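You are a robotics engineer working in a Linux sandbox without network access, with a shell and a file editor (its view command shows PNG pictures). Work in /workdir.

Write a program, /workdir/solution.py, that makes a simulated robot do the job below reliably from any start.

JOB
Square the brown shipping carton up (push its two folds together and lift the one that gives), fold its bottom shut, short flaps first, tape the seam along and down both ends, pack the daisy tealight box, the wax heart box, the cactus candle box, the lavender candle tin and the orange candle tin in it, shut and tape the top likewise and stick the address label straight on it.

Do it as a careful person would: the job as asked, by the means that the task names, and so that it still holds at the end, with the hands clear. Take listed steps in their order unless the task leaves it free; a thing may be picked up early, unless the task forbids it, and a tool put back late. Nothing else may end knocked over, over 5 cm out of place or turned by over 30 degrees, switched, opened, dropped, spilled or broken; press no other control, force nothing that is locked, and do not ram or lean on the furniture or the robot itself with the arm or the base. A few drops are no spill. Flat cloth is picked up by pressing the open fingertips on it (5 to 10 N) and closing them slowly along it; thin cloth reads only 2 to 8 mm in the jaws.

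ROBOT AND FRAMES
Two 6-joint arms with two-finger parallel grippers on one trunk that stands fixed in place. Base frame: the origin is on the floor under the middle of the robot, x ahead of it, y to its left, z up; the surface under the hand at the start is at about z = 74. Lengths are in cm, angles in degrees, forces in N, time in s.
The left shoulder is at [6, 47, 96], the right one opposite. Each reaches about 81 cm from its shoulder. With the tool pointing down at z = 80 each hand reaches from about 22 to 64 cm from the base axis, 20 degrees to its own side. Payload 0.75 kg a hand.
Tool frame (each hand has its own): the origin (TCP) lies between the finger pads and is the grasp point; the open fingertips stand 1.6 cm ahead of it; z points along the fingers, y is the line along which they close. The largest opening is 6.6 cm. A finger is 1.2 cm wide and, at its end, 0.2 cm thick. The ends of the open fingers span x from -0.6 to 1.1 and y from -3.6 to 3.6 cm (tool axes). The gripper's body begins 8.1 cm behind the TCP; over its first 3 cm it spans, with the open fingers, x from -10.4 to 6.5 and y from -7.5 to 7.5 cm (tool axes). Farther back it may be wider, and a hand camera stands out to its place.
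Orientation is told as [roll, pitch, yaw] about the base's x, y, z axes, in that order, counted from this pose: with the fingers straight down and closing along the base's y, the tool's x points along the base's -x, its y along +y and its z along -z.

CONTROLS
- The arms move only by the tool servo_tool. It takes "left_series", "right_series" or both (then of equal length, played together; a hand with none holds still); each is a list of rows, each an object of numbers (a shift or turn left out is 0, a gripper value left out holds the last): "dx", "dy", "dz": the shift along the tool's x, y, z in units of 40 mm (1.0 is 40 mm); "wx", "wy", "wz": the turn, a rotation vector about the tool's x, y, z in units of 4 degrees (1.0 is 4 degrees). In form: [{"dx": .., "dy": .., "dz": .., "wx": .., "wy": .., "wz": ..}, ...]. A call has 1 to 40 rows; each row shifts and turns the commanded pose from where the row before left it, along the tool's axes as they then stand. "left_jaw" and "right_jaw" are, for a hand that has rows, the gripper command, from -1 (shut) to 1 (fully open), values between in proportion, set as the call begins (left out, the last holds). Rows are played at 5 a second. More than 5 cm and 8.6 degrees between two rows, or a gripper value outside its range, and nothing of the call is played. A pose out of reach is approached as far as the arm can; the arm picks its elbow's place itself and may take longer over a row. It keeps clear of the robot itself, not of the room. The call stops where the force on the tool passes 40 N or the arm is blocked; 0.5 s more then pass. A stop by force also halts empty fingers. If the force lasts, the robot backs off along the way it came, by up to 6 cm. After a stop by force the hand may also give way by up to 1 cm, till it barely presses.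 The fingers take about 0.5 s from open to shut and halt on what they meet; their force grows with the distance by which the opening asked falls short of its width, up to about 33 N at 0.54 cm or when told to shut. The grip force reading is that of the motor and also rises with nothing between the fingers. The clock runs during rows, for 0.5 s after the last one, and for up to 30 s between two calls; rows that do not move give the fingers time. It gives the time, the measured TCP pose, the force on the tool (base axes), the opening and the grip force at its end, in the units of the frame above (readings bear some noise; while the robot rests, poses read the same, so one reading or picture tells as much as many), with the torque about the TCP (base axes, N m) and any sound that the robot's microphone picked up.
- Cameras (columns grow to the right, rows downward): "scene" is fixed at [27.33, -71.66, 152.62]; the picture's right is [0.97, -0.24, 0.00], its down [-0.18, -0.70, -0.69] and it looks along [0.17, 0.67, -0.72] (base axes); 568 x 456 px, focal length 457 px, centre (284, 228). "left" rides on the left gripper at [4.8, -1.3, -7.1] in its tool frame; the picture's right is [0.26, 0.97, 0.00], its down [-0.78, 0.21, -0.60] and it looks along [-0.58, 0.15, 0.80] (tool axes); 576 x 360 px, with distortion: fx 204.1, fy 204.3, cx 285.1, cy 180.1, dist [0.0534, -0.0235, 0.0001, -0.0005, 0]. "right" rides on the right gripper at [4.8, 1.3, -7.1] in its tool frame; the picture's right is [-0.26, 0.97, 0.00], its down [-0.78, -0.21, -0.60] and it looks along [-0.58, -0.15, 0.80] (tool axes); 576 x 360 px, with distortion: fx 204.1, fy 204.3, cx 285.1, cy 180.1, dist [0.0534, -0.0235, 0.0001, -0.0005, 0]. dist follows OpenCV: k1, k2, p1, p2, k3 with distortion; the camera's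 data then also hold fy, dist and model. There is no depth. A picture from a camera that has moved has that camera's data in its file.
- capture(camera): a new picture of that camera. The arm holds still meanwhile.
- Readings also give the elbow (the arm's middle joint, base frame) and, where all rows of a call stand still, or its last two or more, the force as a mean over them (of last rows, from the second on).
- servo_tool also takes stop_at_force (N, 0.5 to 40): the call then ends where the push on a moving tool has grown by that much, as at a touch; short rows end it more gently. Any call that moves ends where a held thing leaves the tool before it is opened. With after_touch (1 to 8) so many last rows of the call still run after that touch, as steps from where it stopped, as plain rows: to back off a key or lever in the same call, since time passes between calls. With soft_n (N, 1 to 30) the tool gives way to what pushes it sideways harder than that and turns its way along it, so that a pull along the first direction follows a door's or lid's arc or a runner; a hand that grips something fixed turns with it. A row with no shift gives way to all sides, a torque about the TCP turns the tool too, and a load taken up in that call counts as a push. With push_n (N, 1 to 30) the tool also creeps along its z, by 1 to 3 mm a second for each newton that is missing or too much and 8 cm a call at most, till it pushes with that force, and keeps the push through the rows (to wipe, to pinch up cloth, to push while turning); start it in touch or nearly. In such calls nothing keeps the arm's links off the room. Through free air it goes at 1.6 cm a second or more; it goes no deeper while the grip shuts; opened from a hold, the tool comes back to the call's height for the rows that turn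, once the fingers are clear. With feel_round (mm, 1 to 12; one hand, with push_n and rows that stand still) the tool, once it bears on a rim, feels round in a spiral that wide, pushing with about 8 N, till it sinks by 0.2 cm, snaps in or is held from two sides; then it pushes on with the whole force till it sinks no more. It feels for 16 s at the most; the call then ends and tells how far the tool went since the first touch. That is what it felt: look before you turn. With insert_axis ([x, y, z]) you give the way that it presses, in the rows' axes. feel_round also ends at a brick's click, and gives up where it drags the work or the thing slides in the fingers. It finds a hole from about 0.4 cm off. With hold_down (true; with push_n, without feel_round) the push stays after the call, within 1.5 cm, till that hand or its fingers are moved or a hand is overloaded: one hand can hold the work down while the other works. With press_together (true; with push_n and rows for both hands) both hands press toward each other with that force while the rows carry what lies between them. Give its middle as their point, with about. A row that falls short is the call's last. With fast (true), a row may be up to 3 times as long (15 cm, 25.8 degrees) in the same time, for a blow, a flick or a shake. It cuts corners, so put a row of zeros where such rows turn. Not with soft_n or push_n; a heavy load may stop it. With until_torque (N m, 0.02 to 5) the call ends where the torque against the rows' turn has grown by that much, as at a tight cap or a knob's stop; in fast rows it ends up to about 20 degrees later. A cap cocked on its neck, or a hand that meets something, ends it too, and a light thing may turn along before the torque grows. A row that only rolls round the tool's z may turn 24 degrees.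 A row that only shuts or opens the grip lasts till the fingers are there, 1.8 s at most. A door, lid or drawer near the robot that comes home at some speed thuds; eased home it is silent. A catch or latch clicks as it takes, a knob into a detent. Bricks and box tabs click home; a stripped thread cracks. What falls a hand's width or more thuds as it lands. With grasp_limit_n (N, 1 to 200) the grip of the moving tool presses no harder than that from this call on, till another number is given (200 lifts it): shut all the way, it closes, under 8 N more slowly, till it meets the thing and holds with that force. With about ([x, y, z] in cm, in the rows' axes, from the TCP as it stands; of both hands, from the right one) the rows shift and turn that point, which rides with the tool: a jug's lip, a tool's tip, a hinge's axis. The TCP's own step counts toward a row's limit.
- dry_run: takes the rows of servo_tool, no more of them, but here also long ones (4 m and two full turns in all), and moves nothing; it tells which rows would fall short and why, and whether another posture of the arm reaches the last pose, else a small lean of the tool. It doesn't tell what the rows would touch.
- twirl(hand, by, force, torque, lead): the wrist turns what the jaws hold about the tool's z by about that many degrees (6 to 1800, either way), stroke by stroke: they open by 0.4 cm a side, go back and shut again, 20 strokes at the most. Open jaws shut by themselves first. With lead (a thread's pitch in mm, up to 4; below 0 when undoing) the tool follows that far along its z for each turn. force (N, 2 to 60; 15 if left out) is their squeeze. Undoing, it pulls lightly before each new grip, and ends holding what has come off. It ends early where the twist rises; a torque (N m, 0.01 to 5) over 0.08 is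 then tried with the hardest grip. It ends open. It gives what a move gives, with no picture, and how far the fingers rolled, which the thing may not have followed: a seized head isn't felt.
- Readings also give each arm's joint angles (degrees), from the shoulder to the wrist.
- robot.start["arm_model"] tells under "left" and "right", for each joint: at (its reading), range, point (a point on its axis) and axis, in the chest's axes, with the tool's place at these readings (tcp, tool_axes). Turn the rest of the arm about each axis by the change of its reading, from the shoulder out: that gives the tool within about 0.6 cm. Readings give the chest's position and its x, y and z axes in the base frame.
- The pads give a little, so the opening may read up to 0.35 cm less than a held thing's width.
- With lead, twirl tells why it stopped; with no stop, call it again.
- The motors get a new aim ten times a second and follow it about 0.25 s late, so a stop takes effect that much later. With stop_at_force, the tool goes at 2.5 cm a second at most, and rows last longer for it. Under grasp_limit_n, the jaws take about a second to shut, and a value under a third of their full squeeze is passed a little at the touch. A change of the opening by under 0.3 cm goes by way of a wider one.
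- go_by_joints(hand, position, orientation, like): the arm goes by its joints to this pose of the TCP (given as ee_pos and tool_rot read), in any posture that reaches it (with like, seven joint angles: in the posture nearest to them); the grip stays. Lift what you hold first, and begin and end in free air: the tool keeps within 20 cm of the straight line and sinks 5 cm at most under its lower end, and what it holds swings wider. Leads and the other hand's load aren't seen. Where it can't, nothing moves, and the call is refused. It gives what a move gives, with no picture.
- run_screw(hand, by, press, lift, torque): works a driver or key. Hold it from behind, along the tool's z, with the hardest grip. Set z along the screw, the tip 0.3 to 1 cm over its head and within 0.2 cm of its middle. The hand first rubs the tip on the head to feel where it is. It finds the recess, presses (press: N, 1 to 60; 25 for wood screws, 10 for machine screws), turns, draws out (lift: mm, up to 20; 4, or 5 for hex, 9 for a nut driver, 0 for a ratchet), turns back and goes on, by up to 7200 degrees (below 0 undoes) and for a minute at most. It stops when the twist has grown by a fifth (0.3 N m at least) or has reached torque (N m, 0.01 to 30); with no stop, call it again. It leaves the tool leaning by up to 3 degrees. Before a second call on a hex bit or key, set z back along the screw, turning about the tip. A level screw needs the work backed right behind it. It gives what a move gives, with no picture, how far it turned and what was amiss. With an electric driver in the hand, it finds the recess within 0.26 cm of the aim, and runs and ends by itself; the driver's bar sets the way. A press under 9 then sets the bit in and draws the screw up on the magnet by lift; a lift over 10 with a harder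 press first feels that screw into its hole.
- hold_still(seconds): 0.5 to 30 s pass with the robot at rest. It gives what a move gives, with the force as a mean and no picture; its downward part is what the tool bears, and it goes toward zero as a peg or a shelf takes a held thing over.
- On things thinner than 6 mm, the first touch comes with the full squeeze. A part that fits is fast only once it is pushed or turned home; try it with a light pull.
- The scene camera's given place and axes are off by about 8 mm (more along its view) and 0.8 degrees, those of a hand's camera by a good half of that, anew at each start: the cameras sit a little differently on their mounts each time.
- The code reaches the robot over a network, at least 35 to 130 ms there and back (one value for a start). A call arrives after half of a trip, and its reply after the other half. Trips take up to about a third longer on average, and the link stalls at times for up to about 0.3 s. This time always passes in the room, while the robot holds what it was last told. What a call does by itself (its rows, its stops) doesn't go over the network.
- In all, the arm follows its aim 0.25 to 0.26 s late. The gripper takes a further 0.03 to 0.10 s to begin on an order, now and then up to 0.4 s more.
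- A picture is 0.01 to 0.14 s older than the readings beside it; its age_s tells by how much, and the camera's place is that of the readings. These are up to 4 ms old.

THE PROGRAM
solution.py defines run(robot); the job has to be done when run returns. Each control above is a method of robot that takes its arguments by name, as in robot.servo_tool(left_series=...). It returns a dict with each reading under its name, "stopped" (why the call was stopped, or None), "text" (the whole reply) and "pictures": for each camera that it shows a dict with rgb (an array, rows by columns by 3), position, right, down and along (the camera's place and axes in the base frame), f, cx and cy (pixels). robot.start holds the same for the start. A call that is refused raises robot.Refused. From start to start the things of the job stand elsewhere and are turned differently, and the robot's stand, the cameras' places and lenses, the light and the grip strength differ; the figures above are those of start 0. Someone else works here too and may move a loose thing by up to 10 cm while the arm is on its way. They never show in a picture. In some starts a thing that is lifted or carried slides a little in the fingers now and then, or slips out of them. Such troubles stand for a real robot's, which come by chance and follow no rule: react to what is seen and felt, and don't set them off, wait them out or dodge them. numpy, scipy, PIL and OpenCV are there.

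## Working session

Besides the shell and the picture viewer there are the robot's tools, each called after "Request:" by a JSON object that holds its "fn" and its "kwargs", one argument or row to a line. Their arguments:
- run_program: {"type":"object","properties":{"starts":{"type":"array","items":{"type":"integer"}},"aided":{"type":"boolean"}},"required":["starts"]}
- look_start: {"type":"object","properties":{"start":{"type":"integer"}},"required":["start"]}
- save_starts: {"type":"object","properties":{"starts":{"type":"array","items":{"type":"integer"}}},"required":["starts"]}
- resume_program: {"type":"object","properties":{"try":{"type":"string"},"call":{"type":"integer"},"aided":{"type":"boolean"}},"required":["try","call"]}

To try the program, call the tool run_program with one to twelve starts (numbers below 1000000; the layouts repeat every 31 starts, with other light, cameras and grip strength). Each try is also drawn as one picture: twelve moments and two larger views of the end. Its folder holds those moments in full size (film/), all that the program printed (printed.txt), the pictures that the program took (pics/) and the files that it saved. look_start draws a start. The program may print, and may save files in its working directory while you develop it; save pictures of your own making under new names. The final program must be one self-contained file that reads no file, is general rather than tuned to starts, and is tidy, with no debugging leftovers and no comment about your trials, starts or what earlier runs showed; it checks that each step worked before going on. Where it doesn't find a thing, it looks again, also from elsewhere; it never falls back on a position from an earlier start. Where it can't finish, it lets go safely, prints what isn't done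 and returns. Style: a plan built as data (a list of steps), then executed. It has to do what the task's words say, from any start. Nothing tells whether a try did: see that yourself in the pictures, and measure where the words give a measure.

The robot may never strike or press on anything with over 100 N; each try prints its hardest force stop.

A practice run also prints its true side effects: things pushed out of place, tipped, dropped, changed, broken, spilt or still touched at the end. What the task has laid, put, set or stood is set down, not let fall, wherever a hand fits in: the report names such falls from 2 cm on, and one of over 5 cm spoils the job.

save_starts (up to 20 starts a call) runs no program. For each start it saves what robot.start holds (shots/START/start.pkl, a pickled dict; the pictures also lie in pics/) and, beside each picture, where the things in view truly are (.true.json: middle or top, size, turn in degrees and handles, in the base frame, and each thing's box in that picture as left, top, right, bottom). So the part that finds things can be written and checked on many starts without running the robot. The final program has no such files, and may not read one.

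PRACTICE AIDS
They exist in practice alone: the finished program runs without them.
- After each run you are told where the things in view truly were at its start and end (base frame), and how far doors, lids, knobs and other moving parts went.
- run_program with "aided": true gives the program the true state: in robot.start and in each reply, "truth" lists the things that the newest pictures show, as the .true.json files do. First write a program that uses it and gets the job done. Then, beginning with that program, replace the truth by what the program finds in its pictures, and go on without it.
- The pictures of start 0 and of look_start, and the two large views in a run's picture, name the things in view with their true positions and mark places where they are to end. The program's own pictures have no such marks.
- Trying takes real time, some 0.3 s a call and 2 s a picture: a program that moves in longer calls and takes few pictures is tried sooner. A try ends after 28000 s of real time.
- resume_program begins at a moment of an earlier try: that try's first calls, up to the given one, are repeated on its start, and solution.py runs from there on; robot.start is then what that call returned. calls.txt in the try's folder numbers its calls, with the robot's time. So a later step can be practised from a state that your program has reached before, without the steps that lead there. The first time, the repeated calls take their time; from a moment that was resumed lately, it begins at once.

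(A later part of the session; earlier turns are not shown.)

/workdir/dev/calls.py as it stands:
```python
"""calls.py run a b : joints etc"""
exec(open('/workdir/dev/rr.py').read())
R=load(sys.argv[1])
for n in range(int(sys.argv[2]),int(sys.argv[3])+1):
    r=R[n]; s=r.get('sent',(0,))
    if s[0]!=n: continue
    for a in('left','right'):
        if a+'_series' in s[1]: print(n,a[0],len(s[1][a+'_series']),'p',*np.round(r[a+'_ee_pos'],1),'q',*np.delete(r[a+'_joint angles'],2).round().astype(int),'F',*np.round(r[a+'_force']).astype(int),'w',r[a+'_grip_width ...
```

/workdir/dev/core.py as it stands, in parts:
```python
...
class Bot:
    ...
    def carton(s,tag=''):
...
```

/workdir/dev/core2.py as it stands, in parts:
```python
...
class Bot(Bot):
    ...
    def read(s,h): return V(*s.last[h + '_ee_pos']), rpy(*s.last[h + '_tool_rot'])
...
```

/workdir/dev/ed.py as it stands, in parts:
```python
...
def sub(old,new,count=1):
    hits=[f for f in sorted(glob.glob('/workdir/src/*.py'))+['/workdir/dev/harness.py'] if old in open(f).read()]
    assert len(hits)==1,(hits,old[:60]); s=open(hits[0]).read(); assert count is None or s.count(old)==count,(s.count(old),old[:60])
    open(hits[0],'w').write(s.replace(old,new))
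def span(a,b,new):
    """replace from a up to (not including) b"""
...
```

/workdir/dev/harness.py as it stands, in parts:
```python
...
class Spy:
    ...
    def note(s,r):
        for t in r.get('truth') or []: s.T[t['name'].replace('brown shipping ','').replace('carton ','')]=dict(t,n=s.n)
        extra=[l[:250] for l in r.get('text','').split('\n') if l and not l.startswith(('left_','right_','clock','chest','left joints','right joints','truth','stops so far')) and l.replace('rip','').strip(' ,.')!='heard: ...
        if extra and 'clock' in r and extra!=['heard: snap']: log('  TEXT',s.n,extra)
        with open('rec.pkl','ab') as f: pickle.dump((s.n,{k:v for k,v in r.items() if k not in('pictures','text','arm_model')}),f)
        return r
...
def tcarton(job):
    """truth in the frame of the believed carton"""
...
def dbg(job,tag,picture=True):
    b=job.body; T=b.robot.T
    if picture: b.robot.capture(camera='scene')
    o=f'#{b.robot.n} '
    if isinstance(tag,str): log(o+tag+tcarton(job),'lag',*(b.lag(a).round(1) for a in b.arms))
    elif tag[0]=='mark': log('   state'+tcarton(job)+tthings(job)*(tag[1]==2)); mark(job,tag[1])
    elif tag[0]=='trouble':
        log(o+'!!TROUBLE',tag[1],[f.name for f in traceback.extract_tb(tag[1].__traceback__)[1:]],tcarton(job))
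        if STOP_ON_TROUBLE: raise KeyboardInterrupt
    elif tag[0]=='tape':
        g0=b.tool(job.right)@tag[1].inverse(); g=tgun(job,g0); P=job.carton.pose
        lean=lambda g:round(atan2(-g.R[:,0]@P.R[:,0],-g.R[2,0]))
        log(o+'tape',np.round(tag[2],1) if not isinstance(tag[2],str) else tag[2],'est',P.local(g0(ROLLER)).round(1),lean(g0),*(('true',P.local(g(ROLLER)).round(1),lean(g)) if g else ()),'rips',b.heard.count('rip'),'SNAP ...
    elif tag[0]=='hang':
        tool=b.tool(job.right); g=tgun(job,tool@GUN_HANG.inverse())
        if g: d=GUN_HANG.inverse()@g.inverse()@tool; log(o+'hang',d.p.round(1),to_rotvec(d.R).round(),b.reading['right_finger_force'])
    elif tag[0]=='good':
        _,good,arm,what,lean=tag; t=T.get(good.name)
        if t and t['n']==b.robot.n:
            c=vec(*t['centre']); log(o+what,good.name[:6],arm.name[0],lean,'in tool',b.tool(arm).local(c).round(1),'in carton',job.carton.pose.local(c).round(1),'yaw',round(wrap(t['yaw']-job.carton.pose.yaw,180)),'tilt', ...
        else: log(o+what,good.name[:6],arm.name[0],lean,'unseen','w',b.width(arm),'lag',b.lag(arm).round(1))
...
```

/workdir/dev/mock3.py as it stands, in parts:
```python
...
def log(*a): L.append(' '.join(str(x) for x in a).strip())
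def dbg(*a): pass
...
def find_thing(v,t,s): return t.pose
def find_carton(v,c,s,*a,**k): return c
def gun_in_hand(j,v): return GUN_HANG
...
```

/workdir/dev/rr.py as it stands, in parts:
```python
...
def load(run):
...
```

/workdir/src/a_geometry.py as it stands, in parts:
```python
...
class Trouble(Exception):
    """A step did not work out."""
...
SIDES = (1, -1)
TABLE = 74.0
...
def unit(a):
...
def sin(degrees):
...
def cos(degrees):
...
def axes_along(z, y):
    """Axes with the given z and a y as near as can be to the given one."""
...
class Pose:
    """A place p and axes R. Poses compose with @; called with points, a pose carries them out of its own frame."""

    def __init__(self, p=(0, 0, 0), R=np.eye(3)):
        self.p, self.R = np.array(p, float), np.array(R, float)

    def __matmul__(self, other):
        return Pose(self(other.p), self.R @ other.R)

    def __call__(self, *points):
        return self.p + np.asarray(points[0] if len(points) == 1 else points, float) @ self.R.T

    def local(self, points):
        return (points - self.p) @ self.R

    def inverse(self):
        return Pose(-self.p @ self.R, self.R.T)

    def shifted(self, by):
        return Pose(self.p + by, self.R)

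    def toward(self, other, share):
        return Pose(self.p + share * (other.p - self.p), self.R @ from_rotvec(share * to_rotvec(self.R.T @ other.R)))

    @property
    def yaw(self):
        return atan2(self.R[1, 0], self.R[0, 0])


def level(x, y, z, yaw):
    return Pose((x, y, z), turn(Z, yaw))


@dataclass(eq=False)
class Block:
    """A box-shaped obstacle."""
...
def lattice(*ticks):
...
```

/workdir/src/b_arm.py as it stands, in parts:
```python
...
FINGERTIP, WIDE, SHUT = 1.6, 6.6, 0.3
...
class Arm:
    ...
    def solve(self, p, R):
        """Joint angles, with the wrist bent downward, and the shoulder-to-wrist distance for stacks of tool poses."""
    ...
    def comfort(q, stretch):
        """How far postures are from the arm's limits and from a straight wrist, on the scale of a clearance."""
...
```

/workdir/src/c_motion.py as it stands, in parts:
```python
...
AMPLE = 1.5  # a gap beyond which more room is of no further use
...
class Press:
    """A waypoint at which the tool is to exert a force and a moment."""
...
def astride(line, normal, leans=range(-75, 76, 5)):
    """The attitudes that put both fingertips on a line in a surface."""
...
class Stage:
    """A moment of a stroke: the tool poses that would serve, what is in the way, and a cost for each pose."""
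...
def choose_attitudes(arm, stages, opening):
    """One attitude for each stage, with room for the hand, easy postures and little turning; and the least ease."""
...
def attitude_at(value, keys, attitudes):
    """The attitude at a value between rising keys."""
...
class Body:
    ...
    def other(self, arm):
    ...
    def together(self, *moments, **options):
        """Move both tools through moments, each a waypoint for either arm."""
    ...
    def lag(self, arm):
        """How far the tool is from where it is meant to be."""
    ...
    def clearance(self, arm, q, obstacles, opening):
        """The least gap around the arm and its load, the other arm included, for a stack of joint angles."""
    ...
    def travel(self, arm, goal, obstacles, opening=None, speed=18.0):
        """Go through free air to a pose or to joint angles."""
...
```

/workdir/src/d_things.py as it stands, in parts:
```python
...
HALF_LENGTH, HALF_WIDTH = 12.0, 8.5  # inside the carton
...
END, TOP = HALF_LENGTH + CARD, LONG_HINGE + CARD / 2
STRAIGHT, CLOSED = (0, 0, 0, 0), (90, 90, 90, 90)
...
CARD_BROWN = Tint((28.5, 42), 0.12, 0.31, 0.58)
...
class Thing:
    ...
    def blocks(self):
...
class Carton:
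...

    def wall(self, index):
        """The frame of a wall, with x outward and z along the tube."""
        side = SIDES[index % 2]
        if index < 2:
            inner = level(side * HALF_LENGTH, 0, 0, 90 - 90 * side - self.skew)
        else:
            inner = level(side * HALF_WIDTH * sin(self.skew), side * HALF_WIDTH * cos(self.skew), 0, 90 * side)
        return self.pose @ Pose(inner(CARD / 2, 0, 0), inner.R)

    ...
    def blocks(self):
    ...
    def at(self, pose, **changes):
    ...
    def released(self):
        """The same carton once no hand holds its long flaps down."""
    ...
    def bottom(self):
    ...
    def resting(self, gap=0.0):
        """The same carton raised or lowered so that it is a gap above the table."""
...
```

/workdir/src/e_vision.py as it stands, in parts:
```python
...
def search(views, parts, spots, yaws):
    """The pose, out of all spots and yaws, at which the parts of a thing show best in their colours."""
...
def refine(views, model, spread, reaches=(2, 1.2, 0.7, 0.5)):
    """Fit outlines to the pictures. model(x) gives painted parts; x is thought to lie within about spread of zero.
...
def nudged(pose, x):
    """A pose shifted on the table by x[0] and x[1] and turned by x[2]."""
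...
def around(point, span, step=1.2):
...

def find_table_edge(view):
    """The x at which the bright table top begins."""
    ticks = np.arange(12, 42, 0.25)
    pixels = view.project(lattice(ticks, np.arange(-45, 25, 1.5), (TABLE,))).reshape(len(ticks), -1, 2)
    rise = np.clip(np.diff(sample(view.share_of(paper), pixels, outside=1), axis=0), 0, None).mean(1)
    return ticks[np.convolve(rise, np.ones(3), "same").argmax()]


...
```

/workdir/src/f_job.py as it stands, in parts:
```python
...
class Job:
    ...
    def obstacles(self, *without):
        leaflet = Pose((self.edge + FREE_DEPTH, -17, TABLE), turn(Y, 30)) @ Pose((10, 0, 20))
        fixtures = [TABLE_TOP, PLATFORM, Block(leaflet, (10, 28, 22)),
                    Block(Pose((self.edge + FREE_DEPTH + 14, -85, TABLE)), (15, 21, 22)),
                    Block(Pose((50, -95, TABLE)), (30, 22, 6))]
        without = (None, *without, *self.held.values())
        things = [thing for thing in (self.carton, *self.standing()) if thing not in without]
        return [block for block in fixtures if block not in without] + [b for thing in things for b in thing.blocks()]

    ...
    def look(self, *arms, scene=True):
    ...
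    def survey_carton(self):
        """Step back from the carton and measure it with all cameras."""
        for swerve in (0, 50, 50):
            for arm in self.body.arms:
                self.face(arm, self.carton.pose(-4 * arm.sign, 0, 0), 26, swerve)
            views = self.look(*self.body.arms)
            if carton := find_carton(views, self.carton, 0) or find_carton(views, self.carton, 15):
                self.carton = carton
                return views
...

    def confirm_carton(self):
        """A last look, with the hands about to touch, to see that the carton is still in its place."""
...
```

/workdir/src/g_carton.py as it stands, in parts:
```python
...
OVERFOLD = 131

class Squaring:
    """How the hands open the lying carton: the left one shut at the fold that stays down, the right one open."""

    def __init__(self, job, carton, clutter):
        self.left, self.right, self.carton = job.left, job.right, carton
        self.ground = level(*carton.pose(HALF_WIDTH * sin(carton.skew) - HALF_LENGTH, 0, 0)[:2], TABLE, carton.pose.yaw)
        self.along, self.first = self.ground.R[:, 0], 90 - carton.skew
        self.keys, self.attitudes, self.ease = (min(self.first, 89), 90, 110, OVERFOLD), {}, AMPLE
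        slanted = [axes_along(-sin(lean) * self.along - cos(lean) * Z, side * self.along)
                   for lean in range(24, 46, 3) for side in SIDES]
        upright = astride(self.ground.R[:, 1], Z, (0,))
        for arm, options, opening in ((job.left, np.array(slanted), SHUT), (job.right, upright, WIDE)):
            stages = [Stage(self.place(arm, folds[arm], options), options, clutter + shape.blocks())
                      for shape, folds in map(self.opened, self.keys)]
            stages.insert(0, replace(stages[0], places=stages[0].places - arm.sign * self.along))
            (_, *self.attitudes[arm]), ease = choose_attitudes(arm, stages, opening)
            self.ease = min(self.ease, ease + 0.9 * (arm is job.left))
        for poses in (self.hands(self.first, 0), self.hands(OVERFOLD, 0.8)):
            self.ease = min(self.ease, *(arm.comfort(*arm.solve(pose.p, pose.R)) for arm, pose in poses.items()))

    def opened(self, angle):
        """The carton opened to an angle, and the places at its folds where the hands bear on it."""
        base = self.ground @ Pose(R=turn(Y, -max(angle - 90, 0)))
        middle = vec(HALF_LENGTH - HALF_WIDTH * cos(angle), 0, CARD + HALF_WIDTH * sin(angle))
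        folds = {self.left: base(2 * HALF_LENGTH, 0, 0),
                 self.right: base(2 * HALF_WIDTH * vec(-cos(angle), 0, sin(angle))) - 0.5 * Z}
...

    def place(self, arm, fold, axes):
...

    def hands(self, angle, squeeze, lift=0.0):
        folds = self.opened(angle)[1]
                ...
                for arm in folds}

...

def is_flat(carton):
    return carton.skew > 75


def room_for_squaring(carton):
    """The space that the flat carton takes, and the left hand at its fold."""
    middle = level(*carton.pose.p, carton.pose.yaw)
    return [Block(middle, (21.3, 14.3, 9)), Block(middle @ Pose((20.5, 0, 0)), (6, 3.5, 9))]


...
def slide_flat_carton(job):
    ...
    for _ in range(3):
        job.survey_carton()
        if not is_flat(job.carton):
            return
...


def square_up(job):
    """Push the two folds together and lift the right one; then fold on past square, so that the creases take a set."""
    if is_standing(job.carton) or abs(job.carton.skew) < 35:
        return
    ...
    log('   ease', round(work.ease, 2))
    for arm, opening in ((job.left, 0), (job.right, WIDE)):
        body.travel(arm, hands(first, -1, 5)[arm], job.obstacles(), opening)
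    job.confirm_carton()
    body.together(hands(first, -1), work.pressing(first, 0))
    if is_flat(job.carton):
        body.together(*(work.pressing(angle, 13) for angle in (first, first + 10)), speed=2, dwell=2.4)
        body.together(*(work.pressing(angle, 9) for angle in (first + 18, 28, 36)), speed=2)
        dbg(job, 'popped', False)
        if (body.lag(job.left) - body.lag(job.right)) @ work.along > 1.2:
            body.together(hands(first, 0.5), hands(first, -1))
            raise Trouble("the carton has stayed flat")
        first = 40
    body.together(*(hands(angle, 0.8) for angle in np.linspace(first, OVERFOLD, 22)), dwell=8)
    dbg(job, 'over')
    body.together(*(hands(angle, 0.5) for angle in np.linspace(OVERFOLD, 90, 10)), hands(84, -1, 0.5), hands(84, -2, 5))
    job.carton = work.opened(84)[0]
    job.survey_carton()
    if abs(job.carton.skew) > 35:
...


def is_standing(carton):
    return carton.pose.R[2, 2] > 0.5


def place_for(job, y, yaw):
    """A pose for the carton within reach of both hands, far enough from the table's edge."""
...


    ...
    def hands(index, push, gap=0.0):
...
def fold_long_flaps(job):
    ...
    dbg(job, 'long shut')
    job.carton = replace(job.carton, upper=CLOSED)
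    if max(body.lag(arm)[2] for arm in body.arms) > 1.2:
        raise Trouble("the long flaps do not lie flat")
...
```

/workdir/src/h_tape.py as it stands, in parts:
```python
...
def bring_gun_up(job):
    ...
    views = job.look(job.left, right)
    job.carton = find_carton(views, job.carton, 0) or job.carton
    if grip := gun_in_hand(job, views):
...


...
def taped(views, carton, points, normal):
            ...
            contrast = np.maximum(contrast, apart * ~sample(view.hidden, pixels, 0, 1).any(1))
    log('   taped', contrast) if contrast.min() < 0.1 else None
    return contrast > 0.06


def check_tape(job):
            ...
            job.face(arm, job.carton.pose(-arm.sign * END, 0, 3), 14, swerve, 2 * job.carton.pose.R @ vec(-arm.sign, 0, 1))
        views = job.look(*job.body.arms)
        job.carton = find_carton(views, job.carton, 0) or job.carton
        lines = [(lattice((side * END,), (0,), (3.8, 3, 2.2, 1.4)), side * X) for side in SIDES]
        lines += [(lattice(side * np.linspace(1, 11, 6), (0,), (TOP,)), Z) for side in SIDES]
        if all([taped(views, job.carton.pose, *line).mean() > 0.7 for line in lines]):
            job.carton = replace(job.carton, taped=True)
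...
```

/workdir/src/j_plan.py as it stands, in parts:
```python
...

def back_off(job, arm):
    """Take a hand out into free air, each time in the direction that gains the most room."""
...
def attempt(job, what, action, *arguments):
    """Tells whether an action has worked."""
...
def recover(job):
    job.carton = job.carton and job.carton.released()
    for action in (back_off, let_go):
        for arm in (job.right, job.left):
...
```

View /workdir/tmp/a.png

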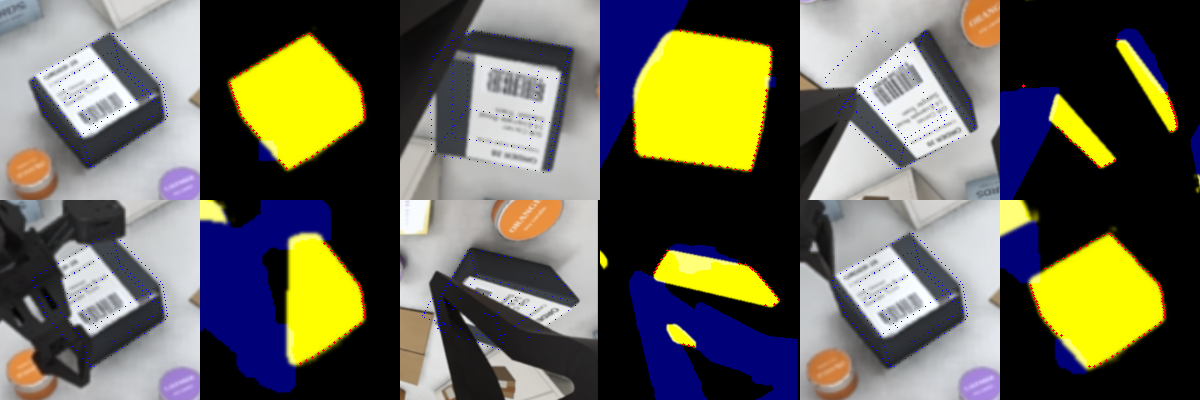

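```bash
cd /workdir && python3 - <<'E'
exec(open('/workdir/dev/rr.py').read())
R=load('065_start1'); last={}
for n in sorted(R):
    for k in('address label','label feeder','lavender candle tin'):
        t=R[n]['T'].get(k)
        if t and (t['centre'],t['yaw'])!=last.get(k): print(n,k,t['centre'],t['yaw'],R[n]['left_ee_pos'],R[n]['right_ee_pos']); last[k]=(t['centre'],t['yaw'])
E
python3 dev/calls.py 065_start1 1 18 | grep " l "
```

```text
0 address label [54.3, 11.8, 81.5] -83.0 [37.03, 19.49, 99.45] [33.51, -11.4, 101.12]
0 label feeder [56.9, 12.1, 77.7] -83.0 [37.03, 19.49, 99.45] [33.51, -11.4, 101.12]
0 lavender candle tin [41.4, 10.2, 75.9] -99.0 [37.03, 19.49, 99.45] [33.51, -11.4, 101.12]
10 address label [56.6, 13.5, 81.5] -86.0 [48.17, 6.78, 84.62] [35.54, -47.24, 110.22]
10 label feeder [56.9, 12.2, 77.7] -84.0 [48.17, 6.78, 84.62] [35.54, -47.24, 110.22]
10 lavender candle tin [41.0, 10.0, 75.9] -96.0 [48.17, 6.78, 84.62] [35.54, -47.24, 110.22]
2 l 14 p 35.7 47.0 110.3 q -1 -28 112 1 70 -1 F 7 -1 6 w 6.62
4 l 24 p 38.8 -6.6 84.6 q 63 41 78 -36 25 1 F -5 12 3 w 6.62
6 l 19 p 29.5 -10.4 91.3 q 82 48 59 -57 65 -77 F -1 17 0 w 6.62
8 l 20 p 36.1 -6.9 82.3 q 68 43 93 -119 24 -93 F 1 -3 2 w 6.62
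10 l 39 p 48.2 6.8 84.6 q 27 51 70 68 68 -52 F -2 -2 5 w 6.55
12 l 21 p 40.5 3.7 90.2 q 42 25 109 109 28 36 F 9 -7 -5 w 6.63
14 l 18 p 47.9 6.2 86.6 q 30 39 90 84 45 148 F -10 6 3 w 6.63
16 l 26 p 31.0 -12.0 93.1 q 75 48 45 -30 66 128 F 0 0 2 w 6.63
18 l 25 p 35.5 47.0 110.2 q -1 -28 113 1 70 -1 F 8 0 5 w 6.63
```

```bash
cd /workdir && python3 - <<'E'
exec(open('/workdir/dev/ed.py').read())
sub('''        without = (None, *without, *self.held.values())
''','''        if self.carton and not self.feeder.pose:  # until they are found, things may stand anywhere beside the carton
            fixtures += [Block(level(*self.carton.pose(side * 57, 0, 0)[:2], TABLE, self.carton.pose.yaw), (40, 60, 7.6))
                         for side in SIDES]
        without = (None, *without, *self.held.values())
''')
span("class Squaring:","    def opened(self","""class Squaring:
    \"\"\"How the hands open the lying carton.

    A flat carton only buckles open if the fold that stays down is stopped at its very bottom. So the shut left hand
    stands on the table a little way off that fold, and the open right hand pushes the carton up to it by the other.
    \"\"\"

    def __init__(self, job, carton, clutter):
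        self.left, self.right, self.carton = job.left, job.right, carton
        corner = carton.pose(HALF_WIDTH * sin(carton.skew) - HALF_LENGTH + 1, 0, 0)
        self.ground = level(*corner[:2], TABLE, carton.pose.yaw)
        self.along, self.first = self.ground.R[:, 0], 90 - carton.skew
        self.keys, self.attitudes, self.ease = (min(self.first, 89), 90, 110, OVERFOLD), {}, AMPLE
        slanted = [axes_along(-sin(lean) * self.along - cos(lean) * Z, side * self.along)
                   for lean in range(24, 46, 3) for side in SIDES]
        upright = astride(self.ground.R[:, 1], Z, (0,))
        for arm, options, opening in ((job.left, np.array(slanted), SHUT), (job.right, upright, WIDE)):
            stages = [Stage(self.place(arm, folds[arm], options), options, clutter + shape.blocks())
                      for shape, folds in map(self.opened, self.keys)]
            self.attitudes[arm], ease = choose_attitudes(arm, stages, opening)
            self.ease = min(self.ease, ease + 0.9 * (arm is job.left))
        for poses in (self.hands(self.first, -2), self.hands(OVERFOLD, 1.6)):
            self.ease = min(self.ease, *(arm.comfort(*arm.solve(pose.p, pose.R)) for arm, pose in poses.items()))

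""")
span("    def hands(self, angle, squeeze","def is_flat",'''    def hands(self, angle, squeeze, lift=0.0, slack=0.0):
        """The tools' poses: the right one squeezing toward the left one, and that one standing off by some slack."""
        folds = self.opened(angle)[1]
        folds[self.right] += squeeze * unit(folds[self.left] - folds[self.right])
        folds[self.left] += slack * self.along
        axes = {arm: attitude_at(angle, self.keys, self.attitudes[arm]) for arm in folds}
        return {arm: Pose(self.place(arm, folds[arm] + lift * Z, axes[arm]), axes[arm]) for arm in folds}

    def pressing(self, angle, force, squeeze=0.0):
        """The left arm is braced only where it is soft, at its waist."""
        poses = self.hands(angle, squeeze)
        sideways = unit(np.cross(Z, poses[self.left].p - self.left.shoulder))
        return {self.left: Press(poses[self.left], -force * (self.along @ sideways) * sideways - 4 * Z),
                self.right: Press(poses[self.right], force * self.along)}


''')
span("    for arm, opening in ((job.left, 0), (job.right, WIDE)):\n        body.travel(arm, hands(first","    job.survey_carton()\n    if abs(job.carton.skew) > 35",'''    for arm, opening in ((job.left, 0), (job.right, WIDE)):
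        body.travel(arm, hands(first, -2, 5)[arm], job.obstacles(), opening)
    job.confirm_carton()
    body.together(hands(first, -2), work.pressing(first, 0, -2))
    if is_flat(job.carton):
        job.carton = work.opened(36)[0]
        body.together(*(work.pressing(angle, 13) for angle in (first, first + 10)), speed=2, dwell=2.4)
        body.together(*(work.pressing(angle, 9) for angle in (first + 18, 28, 36)), speed=2)
        dbg(job, 'popped', False)
        if (body.lag(job.left) - body.lag(job.right)) @ work.along > 1.2:
            raise Trouble("the carton has stayed flat")
        first = 40
    body.together(*(hands(angle, 1.6) for angle in np.linspace(first, OVERFOLD, 22)), dwell=8)
    dbg(job, 'over')
    body.together(*(hands(angle, 1) for angle in np.linspace(OVERFOLD, 90, 10)), hands(84, -1, 0.5, 1), hands(84, -2, 5, 2))
    job.carton = work.opened(84)[0]
''')
sub("Block(middle @ Pose((20.5, 0, 0)), (6, 3.5, 9))","Block(middle @ Pose((21, 0, 0)), (6, 3.5, 9))")
sub("return [Block(middle, (21.3, 14.3, 9)),","return [Block(middle, (22.3, 14.3, 9)),")
# vision: lying carton
span("def find_carton(","def find_table_edge",'''def fit_carton(views, carton, span):
    """How well a carton shows within a span of where it is expected, and its place, skew and flaps there."""
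    pose = carton.pose
    if span:
        parts = [(carton.at(Pose(R=pose.R)).blocks(), CARD_BROWN)]
        pose = search(views, parts, around(pose.p, span, 1.5), range(-30, 31, 6)) @ Pose(R=pose.R)
    loose = max(carton.upper + carton.lower) < 60

    def shaped(x):
        return carton.at(nudged(pose, x), skew=carton.skew + x[3], upper=tuple(carton.upper + x[4:])).resting()

    flaps = [carton.standing * (2 if angle > 85 else 5) for angle in carton.upper]
    x, doubt, matched = refine(views, lambda x: [(shaped(x).blocks(), CARD_BROWN)],
                               (2, 2, 6, 10 * (loose and carton.skew < 85), *flaps), (3, 2, 1.2, 0.7, 0.5))
    log('   carton', span, shaped(x).pose.p[:2].round(1), round(shaped(x).pose.yaw), round(shaped(x).skew), np.round(shaped(x).upper), doubt[:2].max().round(2), round(matched, 2))
    return matched * (doubt[:2].max() < 0.3 and doubt[2] < 1.5), shaped(x)


def find_carton(views, carton):
    """The carton as the views show it, or None. If it is not as expected, other places and skews are tried."""
    fits = [fit_carton(views, carton, 0)]
    if fits[0][0] < 0.7:
        skews = [] if carton.standing else [88, 72, 50, 25, 0]
        fits += [fit_carton(views, replace(carton, skew=skew).resting(), 15) for skew in {carton.skew, *skews}]
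    matched, found = max(fits, key=lambda fit: fit[0])
    return found if matched > 0.55 else None


''')
sub('''    def wall(self, index):''','''    @property
    def standing(self):
        return self.pose.R[2, 2] > 0.5

    @property
    def flat(self):
        return self.skew > 80

    def wall(self, index):''')
span("def is_flat(carton):","def room_for_squaring","")
span("def is_standing(carton):","def place_for","")
import glob,re
for f in glob.glob('/workdir/src/*.py'):
    s=open(f).read()
    s=s.replace("is_flat(job.carton)","job.carton.flat").replace("is_standing(job.carton)","job.carton.standing")
    s=s.replace("find_carton(views, self.carton, 0) or find_carton(views, self.carton, 15)","find_carton(views, self.carton)").replace("find_carton(views, job.carton, 0)","find_carton(views, job.carton)")
    open(f,'w').write(s)
sub('''def back_off(job, arm):''','''def part_hands(job):
    """If the carton is caught between the hands, lower it to the table and let it free."""
    body = job.body
    if job.carton and not job.held and all(body.clearance(arm, arm.q[None], job.carton.blocks(), arm.opening)[0] < 1
                                           for arm in body.arms):
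        apart = 2 * unit((job.left.pose.p - job.right.pose.p) * (1, 1, 0))
        body.together({arm: arm.pose.shifted(-arm.sign * apart) for arm in body.arms}, speed=1.5)


def back_off(job, arm):''')
sub('"""If the carton is caught between the hands, lower it to the table and let it free."""','"""If the carton is caught between the hands, ease them apart."""')
sub('''    job.carton = job.carton and job.carton.released()
''','''    attempt(job, "let go of the carton", part_hands)
    job.carton = job.carton and job.carton.released()
''')
E
sed -i 's/def find_carton(v,c,s,\*a,\*\*k)/def find_carton(v,c)/' dev/mock3.py
for s in 5 9; do N=400 W=135 dev/lg 065_start$s 7 | grep -a -v "carton 0\|find\|state\|mark\|straddle" | sed 's/tilt 90//; s/T:[^ ]*//'; done
```

```text
#### runs/065_start5
#179 long before 6: 42 d=[-0.5 -0.9 0] dyaw=0  lW 90 rW 90 B:91,88,43,44  lag [0.5 0.6 0.3] [-0.1 0.1 -0.2]
#182 long shut d=[-0.5 -0.6 0] dyaw=0  lW 90 B:91,90,90,90  lag [-0.2 -0.1 0.1] [0.2 0.4 0.1]
 gun tilt [35 0] 0.8
#196 hang [-0.5 -0.4 -0.7] [0 -2 -0] 25.0
#197 hang [-0.5 -0.4 -0.7] [-0 -2 0] 15.0
#198 hang [-0.4 -0.3 -0.8] [0 -2 -0] 24.9
 in hand [-0.17 -0.03 -0.06 -0.01 -0.42 -0.17] [0.2 0.08 0.35 0.94 2.29 0.89] 0.9
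#206 tape ready est [-15.1 -0.8 0.7] -58 true [-15.1 -1 0.5] -58 rips 0 d=[-0.7 -0.2 0] dyaw=1
#207 tape [-12.4 0.7 -90 -58 4 0 0] est [-13.6 -0.8 1.8] -58 true [-13.9 -0.6 1] -56 rips 1 
#208 tape [-11.6 5.2 0 -22 7 2 0] est [-11.1 -0.5 6.8] -22 true [-11 -0.3 6.5] -23 rips 2 
#209 tape [-8.6 5.2 0 -15 9 0.7 0] est [-8.9 -0.4 6.7] -14 true [-8.6 0.4 6.5] -16 rips 1 
#210 tape [-5.3 5.2 0 -15 9 0.7 0] est [-5.8 -0.4 6.6] -14 true [-5.1 0.6 6.5] -16 rips 2 
#211 tape [-2 5.2 0 -15 9 0.7 0] est [-2.3 -0.3 6.6] -14 true [-1.9 0.8 6.5] -15 rips 1 
 beside 1.7 6.0
#217 tape [1.2 5.2 0 -15 9 0.7 0] est [0.9 -0.4 6.6] -14 true [1.5 0.6 6.4] -16 rips 1 
#218 tape [4.4 5.2 0 -15 9 0.7 0] est [4 -0.2 6.6] -14 true [4.8 0.8 6.5] -16 rips 1 
#219 tape [7.6 5.2 0 -15 9 0.7 0] est [7.1 -0.3 6.6] -14 true [7.7 0.8 6.5] -15 rips 1 
#220 tape [10.6 5.2 0 -15 9 0.7 0] est [9.9 -0.4 6.7] -13 true [10.7 0.6 6.5] -16 rips 1 
#222 tape [12.6 2.6 90 66 0 0 0] est [13.7 -0.9 3.5] 66 true [13.9 -0.4 1.8] 63 rips 0 
#223 tape [12.4 2.6 90 66 5 0 0] est [12.9 -0.6 3.6] 68 true [13 -0.2 1.8] 64 rips 1 
#224 tape [12.4 0 90 65 6.5 0.7 0] est [12.5 -0.5 0.9] 67 true [13.1 -0.2 -1.2] 61 rips 1 
#225 far wall d=[-0.6 -0.3 0] dyaw=1  lW 90 rW 90 B:91,91,90,90  lag [-0.1 0 -0.1] [0.5 -0.4 0.5]
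#226 tape [12.4 0 90 50 4.5 1] est [12.1 -0.5 0.9] 52 true [13.2 -0.1 -1] 46 rips 0 
#227 tape [12.4 0 90 42 4.5 1] est [12 -0.5 0.9] 45 true [13.3 -0 -0.8] 39 rips 0 
#228 tape [12.4 0 90 38 4.5 1] est [12.1 -0.5 0.9] 41 true [13.5 0 -0.7] 35 rips 0 SNAP 
 taped [0.1 0.09 0.1 0.1]
 taped [0.08 0.05 0.07 0.34 0.34 0.32]
 taped [0.13 0 0.14 0.08 0.29 0.29]
FINISHED
wall 507 cpu 33
#### runs/065_start9
#168 long before 6: 43 d=[-0.5 -0.5 0] dyaw=-1  lW 90 rW 90 B:91,93,43,45  lag [0.9 0.7 -0.2] [-0.2 -0 -0.5]
#171 long shut d=[-0.4 -0.4 0] dyaw=-1  lW 90 rW 90 B:91,93,90,90  lag [0.1 -0.1 0] [0.2 0.2 0.1]
 gun tilt [35 5] 0.8
#188 hang [0.1 -0.5 -0.2] [0 -0 -0] 26.8
#189 hang [0.1 -0.6 -0.1] [0 -0 -0] 13.9
#190 hang [0.1 -0.6 -0.1] [-0 -0 0] 26.6
 in hand [-0.01 -0.09 -0.51 -0.11 0.32 -0.03] [0.1 0.08 0.25 0.89 1.17 0.78] 0.93
#197 tape ready est [-14.9 -0.6 0.5] -58 true [-15.3 -0 0.6] -58 rips 0 d=[-0.2 0.4 0] dyaw=-1
#198 tape [-12.4 0.7 -90 -58 4 0 0] est [-13.3 -0.6 1.7] -58 true [-13.7 0 1.4] -56 rips 1 
#199 tape [-11.6 5.2 0 -22 7 2 0] est [-11.3 -0.4 6.6] -22 true [-11.6 0.5 6.4] -22 rips 2 
#200 tape [-8.6 5.2 0 -15 9 0.7 0] est [-9.1 -0.3 6.6] -14 true [-9.3 0.7 6.4] -14 rips 1 
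#201 tape [-5.3 5.2 0 -15 9 0.7 0] est [-5.7 -0.4 6.6] -14 true [-5.9 0.7 6.4] -14 rips 1 
#202 tape [-2 5.2 0 -15 9 0.7 0] est [-2.5 -0.4 6.6] -14 true [-2.6 0.7 6.4] -14 rips 1 
 beside 1.7 32.0
#207 tape [1.2 5.2 0 -15 9 0.7 0] est [0.8 -0.4 6.5] -14 true [0.9 0.7 6.6] -15 rips 1 
#208 tape [4.4 5.2 0 -15 9 0.7 0] est [4.1 -0.2 6.5] -14 true [4.3 0.9 6.6] -15 rips 1 
#209 tape [7.6 5.2 0 -15 9 0.7 0] est [7.2 -0.3 6.4] -14 true [7.2 1 6.4] -15 rips 1 
#210 tape [10.6 5.2 0 -15 9 0.7 0] est [10.1 -0.2 6.4] -14 true [10.4 1.1 6.6] -16 rips 1 
#212 tape [12.6 2.6 90 66 0 0 0] est [13.7 -0.9 3.2] 66 true [13.5 0.8 2.8] 65 rips 0 
#213 tape [12.4 2.6 90 66 5 0 0] est [13 -0.5 3] 68 true [13.5 1 1.9] 64 rips 1 
#214 tape [12.4 0 90 65 6.5 0.7 0] est [12.6 -0.6 0.9] 67 true [13.3 0.7 -0.7] 61 rips 1 
#215 far wall d=[-0.1 0.3 0] dyaw=-2  lW 90 rW 90 B:95,95,90,90  lag [0.1 0.1 -0.1] [0.5 -0.2 0.4]
#216 tape [12.4 0 90 50 4.5 1] est [12.3 -0.5 1] 52 true [13.4 0.8 -0.5] 46 rips 0 
#217 tape [12.4 0 90 42 4.5 1] est [12.3 -0.6 0.8] 44 true [13.7 0.7 -0.3] 38 rips 0 SNAP 
 taped [0.14 0.11 0.1 0.09]
FINISHED
wall 480 cpu 32
```

```bash
cd /workdir && python3 - <<'E'
exec(open('/workdir/dev/ed.py').read())
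sub("return contrast > 0.06","return contrast > 0.04")
sub('''    job.carton = replace(job.carton, upper=CLOSED)
    for swerve in (0, 50):''','''    job.carton, views = replace(job.carton, upper=CLOSED), []
    lines = [(lattice((side * END,), (0,), (3.8, 3, 2.2, 1.4)), side * X) for side in SIDES]
    lines += [(lattice(side * np.linspace(1, 11, 6), (0,), (TOP,)), Z) for side in SIDES]
    for swerve in (0, 50, 50):''')
sub('''        views = job.look(*job.body.arms)
        job.carton = find_carton(views, job.carton) or job.carton
        lines = [(lattice((side * END,), (0,), (3.8, 3, 2.2, 1.4)), side * X) for side in SIDES]
        lines += [(lattice(side * np.linspace(1, 11, 6), (0,), (TOP,)), Z) for side in SIDES]
''','''        views += job.look(*job.body.arms)
        job.carton = find_carton(views, job.carton) or job.carton
''')
sub("if contrast.min() < 0.1 else None","if contrast.min() < 0.06 else None")
sub("[f.name for f in traceback.extract_tb(tag[1].__traceback__)[1:]],tcarton(job))","'/'.join(f.name for f in traceback.extract_tb(tag[1].__traceback__)[1:]),tcarton(job))")
sub("log(o+'!!TROUBLE',tag[1],","log(o+'!!TROUBLE',str(tag[1]).split(': the force on')[0],")
sub("if extra and 'clock' in r and extra!=['heard: snap']:","if extra and 'clock' in r and extra!=['heard: snap'] and not r.get('stopped'):")
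E
python3 dev/mock3.py 3 5 1 2 9 21 2>&1 | cut -c1-150; dev/b STOP_ON_TROUBLE=0 UNTIL=11 TRIES=2
```

```text
## 1 edge 26.75 carton [ 47. -22.] 108
3 squaring place 0.0 [0 0] 0 
4 ease 0.56 
5 carry [ 40 -17] [1.1, 0.8, 1.3, 1.5, 0.3] 1.5 
done t 98.8 calls 24
## 2 edge 26.0 carton [ 41. -25.] 114
3 squaring place 0.0 [0 0] 0 
4 ease 0.56 
5 carry [ 40 -17] [1.1, 1.5, 1.3, 1.5, 0.3] 1.4 
done t 100.2 calls 24
## 9 edge 23.5 carton [ 44. -32.] 106
3 squaring place 0.0 [0 0] 0 
4 ease 0.56 
5 carry [ 40 -17] [1.1, 1.0, 1.3, 1.5, 0.3] 1.5 
done t 121.5 calls 33
## 21 edge 24.0 carton [ 50. -27.] 84
3 squaring place 1.2 [-6 0] 8; slide 0.1; slide 1.5; squaring place 0.0 [0 0] 0 
4 ease 0.95 
5 carry [ 40 -17] [1.1, 1.5, 1.3, 1.5, 0.4] 1.5 
done t 174.6 calls 50
```

Request:
{"fn": "run_program", "kwargs": {
  "starts": [1,2,18],
  "aided": true
}}

```text
start 1: the program ran to its end; ended at 189 s after 110 calls; force stops 0; side effects: none; picture: runs/066_start1/film.png
truly, at the start (base frame, cm): brown shipping carton middle [44.2, -13.5, 74.2], turned -72.0 degrees; daisy tealight box middle [40.7, 21.4, 75.2], turned 111.0 degrees; brown shipping carton inside top [40.0, -14.9, 82.8], turned -72.0 degrees; wax heart box middle [30.5, 24.0, 75.3], turned 120.0 degrees; cactus candle box middle [30.5, 8.8, 76.0], turned -74.0 degrees; lavender candle tin middle [41.4, 10.2, 75.9], turned -99.0 degrees; orange candle tin middle [53.1, 23.6, 75.9], turned 91.0 degrees; address label middle [54.3, 11.8, 81.5], turned -83.0 degrees; brown shipping carton left bottom flap middle [34.6, -13.0, 74.9], turned to 0.0 degrees (shut 90.0, open 0.0); brown shipping carton front bottom flap middle [35.3, -16.4, 74.2], turned to 0.0 degrees (shut 90.0, open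 0.0); brown shipping carton left wall middle [43.1, -10.2, 74.9], turned to 2.0 degrees (shut 90.0, open 0.0); label feeder middle [56.9, 12.1, 77.7], turned -83.0 degrees; brown shipping carton left top flap middle [51.7, -7.4, 74.9], turned to 0.0 degrees (shut 90.0, open 0.0); brown shipping carton front top flap middle [53.2, -10.6, 74.2], turned to 0.0 degrees (shut 90.0, open 0.0); brown shipping carton back bottom flap middle [40.6, -32.6, 75.2], turned to 0.0 degrees (shut 90.0, open 0.0); brown shipping carton back wall middle [49.5, -29.7, 75.2], turned to 178.0 degrees (shut 90.0, open 0.0)
truly, at the end (base frame, cm): brown shipping carton middle [44.2, -13.5, 74.2], turned -72.0 degrees; daisy tealight box middle [40.7, 21.4, 75.2], turned 111.0 degrees; brown shipping carton inside top [40.0, -14.9, 82.8], turned -72.0 degrees; wax heart box middle [30.5, 24.0, 75.3], turned 120.0 degrees; cactus candle box middle [30.5, 8.8, 76.0], turned -74.0 degrees; lavender candle tin middle [41.4, 10.2, 75.9], turned -99.0 degrees; address label middle [54.3, 11.8, 81.5], turned -83.0 degrees; brown shipping carton back wall middle [49.5, -29.7, 75.2], turned to 178.0 degrees (shut 90.0, open 0.0); brown shipping carton back top flap middle [58.4, -26.8, 75.2], turned to 0.0 degrees (shut 90.0, open 0.0); brown shipping carton back bottom flap middle [40.6, -32.6, 75.2], turned to 0.0 degrees (shut 90.0, open 0.0); red tape gun middle [50.2, -53.0, 76.9], turned 29.0 degrees; brown shipping carton left wall middle [43.1, -10.2, 74.9], turned to 2.0 degrees (shut 90.0, open 0.0); brown shipping carton left top flap middle [51.7, -7.4, 74.9], turned to 0.0 degrees (shut 90.0, open 0.0); brown shipping carton front top flap middle [53.2, -10.6, 74.2], turned to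 0.0 degrees (shut 90.0, open 0.0); brown shipping carton left bottom flap middle [34.6, -13.0, 74.9], turned to 0.0 degrees (shut 90.0, open 0.0); label feeder middle [56.9, 12.1, 77.7], turned -83.0 degrees
truly, parts that move: brown shipping carton left bottom flap turns from 90 (shut) to 0 (open) degrees: 0 at the start, 0 to 0 on the way, 0 at the end; brown shipping carton front bottom flap turns from 90 (shut) to 0 (open) degrees: 0 at the start, 0 to 0 on the way, 0 at the end; brown shipping carton left wall turns from 90 (shut) to 0 (open) degrees: 2 at the start, 2 to 2 on the way, 2 at the end; brown shipping carton left top flap turns from 90 (shut) to 0 (open) degrees: 0 at the start, 0 to 0 on the way, 0 at the end; brown shipping carton front top flap turns from 90 (shut) to 0 (open) degrees: 0 at the start, 0 to 0 on the way, 0 at the end; brown shipping carton back bottom flap turns from 90 (shut) to 0 (open) degrees: 0 at the start, 0 to 0 on the way, 0 at the end; brown shipping carton back wall turns from 90 (shut) to 0 (open) degrees: 178 at the start, 178 to 178 on the way, 178 at the end; brown shipping carton back top flap turns from 90 (shut) to 0 (open) degrees: 0 at the start, 0 to 0 on the way, 0 at the end

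start 2: the program ran to its end; ended at 182 s after 109 calls; force stops 0; side effects: none; picture: runs/066_start2/film.png
truly, at the start (base frame, cm): brown shipping carton middle [37.9, -17.0, 74.2], turned -66.0 degrees; daisy tealight box middle [39.5, 12.3, 75.2], turned -99.0 degrees; brown shipping carton inside top [33.9, -18.8, 82.8], turned -66.0 degrees; wax heart box middle [29.9, 15.2, 75.3], turned -34.0 degrees; cactus candle box middle [29.3, 6.4, 76.0], turned -87.0 degrees; lavender candle tin middle [47.9, 6.3, 75.9], turned -117.0 degrees; orange candle tin middle [47.6, 17.8, 75.9], turned -172.0 degrees; address label middle [59.6, 8.3, 81.5], turned -102.0 degrees; brown shipping carton left wall middle [36.5, -13.8, 74.9], turned to 2.0 degrees (shut 90.0, open 0.0); brown shipping carton left bottom flap middle [28.3, -17.5, 74.9], turned to 0.0 degrees (shut 90.0, open 0.0); brown shipping carton front bottom flap middle [29.4, -20.9, 74.2], turned to 0.0 degrees (shut 90.0, open 0.0); brown shipping carton back wall middle [44.9, -32.5, 75.2], turned to 178.0 degrees (shut 90.0, open 0.0); brown shipping carton back bottom flap middle [36.4, -36.3, 75.2], turned to 0.0 degrees (shut 90.0, open 0.0); brown shipping carton left top flap middle [44.7, -10.1, 74.9], turned to 0.0 degrees (shut 90.0, open 0.0); brown shipping carton front top flap middle [46.5, -13.1, 74.2], turned to 0.0 degrees (shut 90.0, open 0.0); brown shipping carton right wall middle [46.4, -35.7, 74.5], turned to 2.0 degrees (shut 90.0, open 0.0)
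truly, at the end (base frame, cm): brown shipping carton middle [37.9, -17.0, 74.2], turned -66.0 degrees; daisy tealight box middle [39.5, 12.3, 75.2], turned -99.0 degrees; brown shipping carton inside top [33.9, -18.8, 82.8], turned -66.0 degrees; wax heart box middle [29.9, 15.2, 75.3], turned -34.0 degrees; cactus candle box middle [29.3, 6.4, 76.0], turned -87.0 degrees; lavender candle tin middle [47.9, 6.3, 75.9], turned -117.0 degrees; orange candle tin middle [47.6, 17.8, 75.9], turned -172.0 degrees; address label middle [59.6, 8.3, 81.5], turned -102.0 degrees; brown shipping carton back top flap middle [53.5, -28.6, 75.2], turned to 0.0 degrees (shut 90.0, open 0.0); brown shipping carton right top flap middle [54.6, -32.0, 74.5], turned to -0.0 degrees (shut 90.0, open 0.0); brown shipping carton back wall middle [44.9, -32.5, 75.2], turned to 178.0 degrees (shut 90.0, open 0.0); brown shipping carton right wall middle [46.4, -35.7, 74.5], turned to 2.0 degrees (shut 90.0, open 0.0); brown shipping carton left bottom flap middle [28.3, -17.5, 74.9], turned to 0.0 degrees (shut 90.0, open 0.0); brown shipping carton left wall middle [36.5, -13.8, 74.9], turned to 2.0 degrees (shut 90.0, open 0.0); brown shipping carton front bottom flap middle [29.4, -20.9, 74.2], turned to 0.0 degrees (shut 90.0, open 0.0); brown shipping carton back bottom flap middle [36.4, -36.3, 75.2], turned to 0.0 degrees (shut 90.0, open 0.0)
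truly, parts that move: brown shipping carton left wall turns from 90 (shut) to 0 (open) degrees: 2 at the start, 2 to 2 on the way, 2 at the end; brown shipping carton left bottom flap turns from 90 (shut) to 0 (open) degrees: 0 at the start, 0 to 0 on the way, 0 at the end; brown shipping carton front bottom flap turns from 90 (shut) to 0 (open) degrees: 0 at the start, 0 to 0 on the way, 0 at the end; brown shipping carton back wall turns from 90 (shut) to 0 (open) degrees: 178 at the start, 178 to 178 on the way, 178 at the end; brown shipping carton back bottom flap turns from 90 (shut) to 0 (open) degrees: 0 at the start, 0 to 0 on the way, 0 at the end; brown shipping carton left top flap turns from 90 (shut) to 0 (open) degrees: 0 at the start, 0 to 0 on the way, 0 at the end; brown shipping carton front top flap turns from 90 (shut) to 0 (open) degrees: 0 at the start, 0 to 0 on the way, 0 at the end; brown shipping carton right wall turns from 90 (shut) to 0 (open) degrees: 2 at the start, 2 to 2 on the way, 2 at the end

start 18: the program ran to its end; ended at 173 s after 108 calls; force stops 0; side effects: none; picture: runs/066_start18/film.png
truly, at the start (base frame, cm): brown shipping carton middle [39.7, -12.4, 74.2], turned -82.0 degrees; daisy tealight box middle [39.8, 20.1, 75.2], turned -25.0 degrees; brown shipping carton inside top [35.3, -13.1, 82.8], turned -82.0 degrees; wax heart box middle [28.7, 15.2, 75.3], turned -85.0 degrees; cactus candle box middle [30.0, 6.1, 76.0], turned -100.0 degrees; lavender candle tin middle [43.9, 6.1, 75.9], turned 92.0 degrees; orange candle tin middle [54.2, 25.0, 75.9], turned -9.0 degrees; address label middle [53.0, 10.6, 81.5], turned -80.0 degrees; brown shipping carton left bottom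 flap middle [30.3, -10.3, 74.9], turned to 0.0 degrees (shut 90.0, open 0.0); brown shipping carton front bottom flap middle [30.5, -13.8, 74.2], turned to 0.0 degrees (shut 90.0, open 0.0); brown shipping carton left wall middle [39.2, -9.0, 74.9], turned to 2.0 degrees (shut 90.0, open 0.0); brown shipping carton back bottom flap middle [33.0, -30.6, 75.2], turned to 0.0 degrees (shut 90.0, open 0.0); brown shipping carton back wall middle [42.2, -29.3, 75.2], turned to 178.0 degrees (shut 90.0, open 0.0); brown shipping carton left top flap middle [48.1, -7.7, 74.9], turned to 0.0 degrees (shut 90.0, open 0.0); label feeder middle [55.6, 11.0, 77.7], turned -80.0 degrees; brown shipping carton front top flap middle [49.0, -11.1, 74.2], turned to 0.0 degrees (shut 90.0, open 0.0)
truly, at the end (base frame, cm): brown shipping carton middle [39.7, -12.4, 74.2], turned -82.0 degrees; daisy tealight box middle [39.8, 20.1, 75.2], turned -25.0 degrees; brown shipping carton inside top [35.3, -13.1, 82.8], turned -82.0 degrees; wax heart box middle [28.7, 15.2, 75.3], turned -85.0 degrees; cactus candle box middle [30.0, 6.1, 76.0], turned -100.0 degrees; lavender candle tin middle [43.9, 6.1, 75.9], turned 92.0 degrees; orange candle tin middle [54.2, 25.0, 75.9], turned -9.0 degrees; address label middle [53.0, 10.6, 81.5], turned -80.0 degrees; brown shipping carton right top flap middle [51.6, -31.4, 74.5], turned to -0.0 degrees (shut 90.0, open 0.0); brown shipping carton back top flap middle [51.5, -27.9, 75.2], turned to 0.0 degrees (shut 90.0, open 0.0); brown shipping carton back wall middle [42.2, -29.3, 75.2], turned to 178.0 degrees (shut 90.0, open 0.0); brown shipping carton left bottom flap middle [30.3, -10.3, 74.9], turned to 0.0 degrees (shut 90.0, open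 0.0); brown shipping carton left wall middle [39.2, -9.0, 74.9], turned to 2.0 degrees (shut 90.0, open 0.0); carton leaflet middle [73.2, -31.5, 87.3], turned -98.0 degrees; brown shipping carton back bottom flap middle [33.0, -30.6, 75.2], turned to 0.0 degrees (shut 90.0, open 0.0); brown shipping carton front bottom flap middle [30.5, -13.8, 74.2], turned to 0.0 degrees (shut 90.0, open 0.0)
truly, parts that move: brown shipping carton left bottom flap turns from 90 (shut) to 0 (open) degrees: 0 at the start, 0 to 0 on the way, 0 at the end; brown shipping carton front bottom flap turns from 90 (shut) to 0 (open) degrees: 0 at the start, 0 to 0 on the way, 0 at the end; brown shipping carton left wall turns from 90 (shut) to 0 (open) degrees: 2 at the start, 2 to 2 on the way, 2 at the end; brown shipping carton back bottom flap turns from 90 (shut) to 0 (open) degrees: 0 at the start, 0 to 0 on the way, 0 at the end; brown shipping carton back wall turns from 90 (shut) to 0 (open) degrees: 178 at the start, 178 to 178 on the way, 178 at the end; brown shipping carton left top flap turns from 90 (shut) to 0 (open) degrees: 0 at the start, 0 to 0 on the way, 0 at the end; brown shipping carton front top flap turns from 90 (shut) to 0 (open) degrees: 0 at the start, 0 to 0 on the way, 0 at the end; brown shipping carton back top flap turns from 90 (shut) to 0 (open) degrees: 0 at the start, 0 to 0 on the way, 0 at the end
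```

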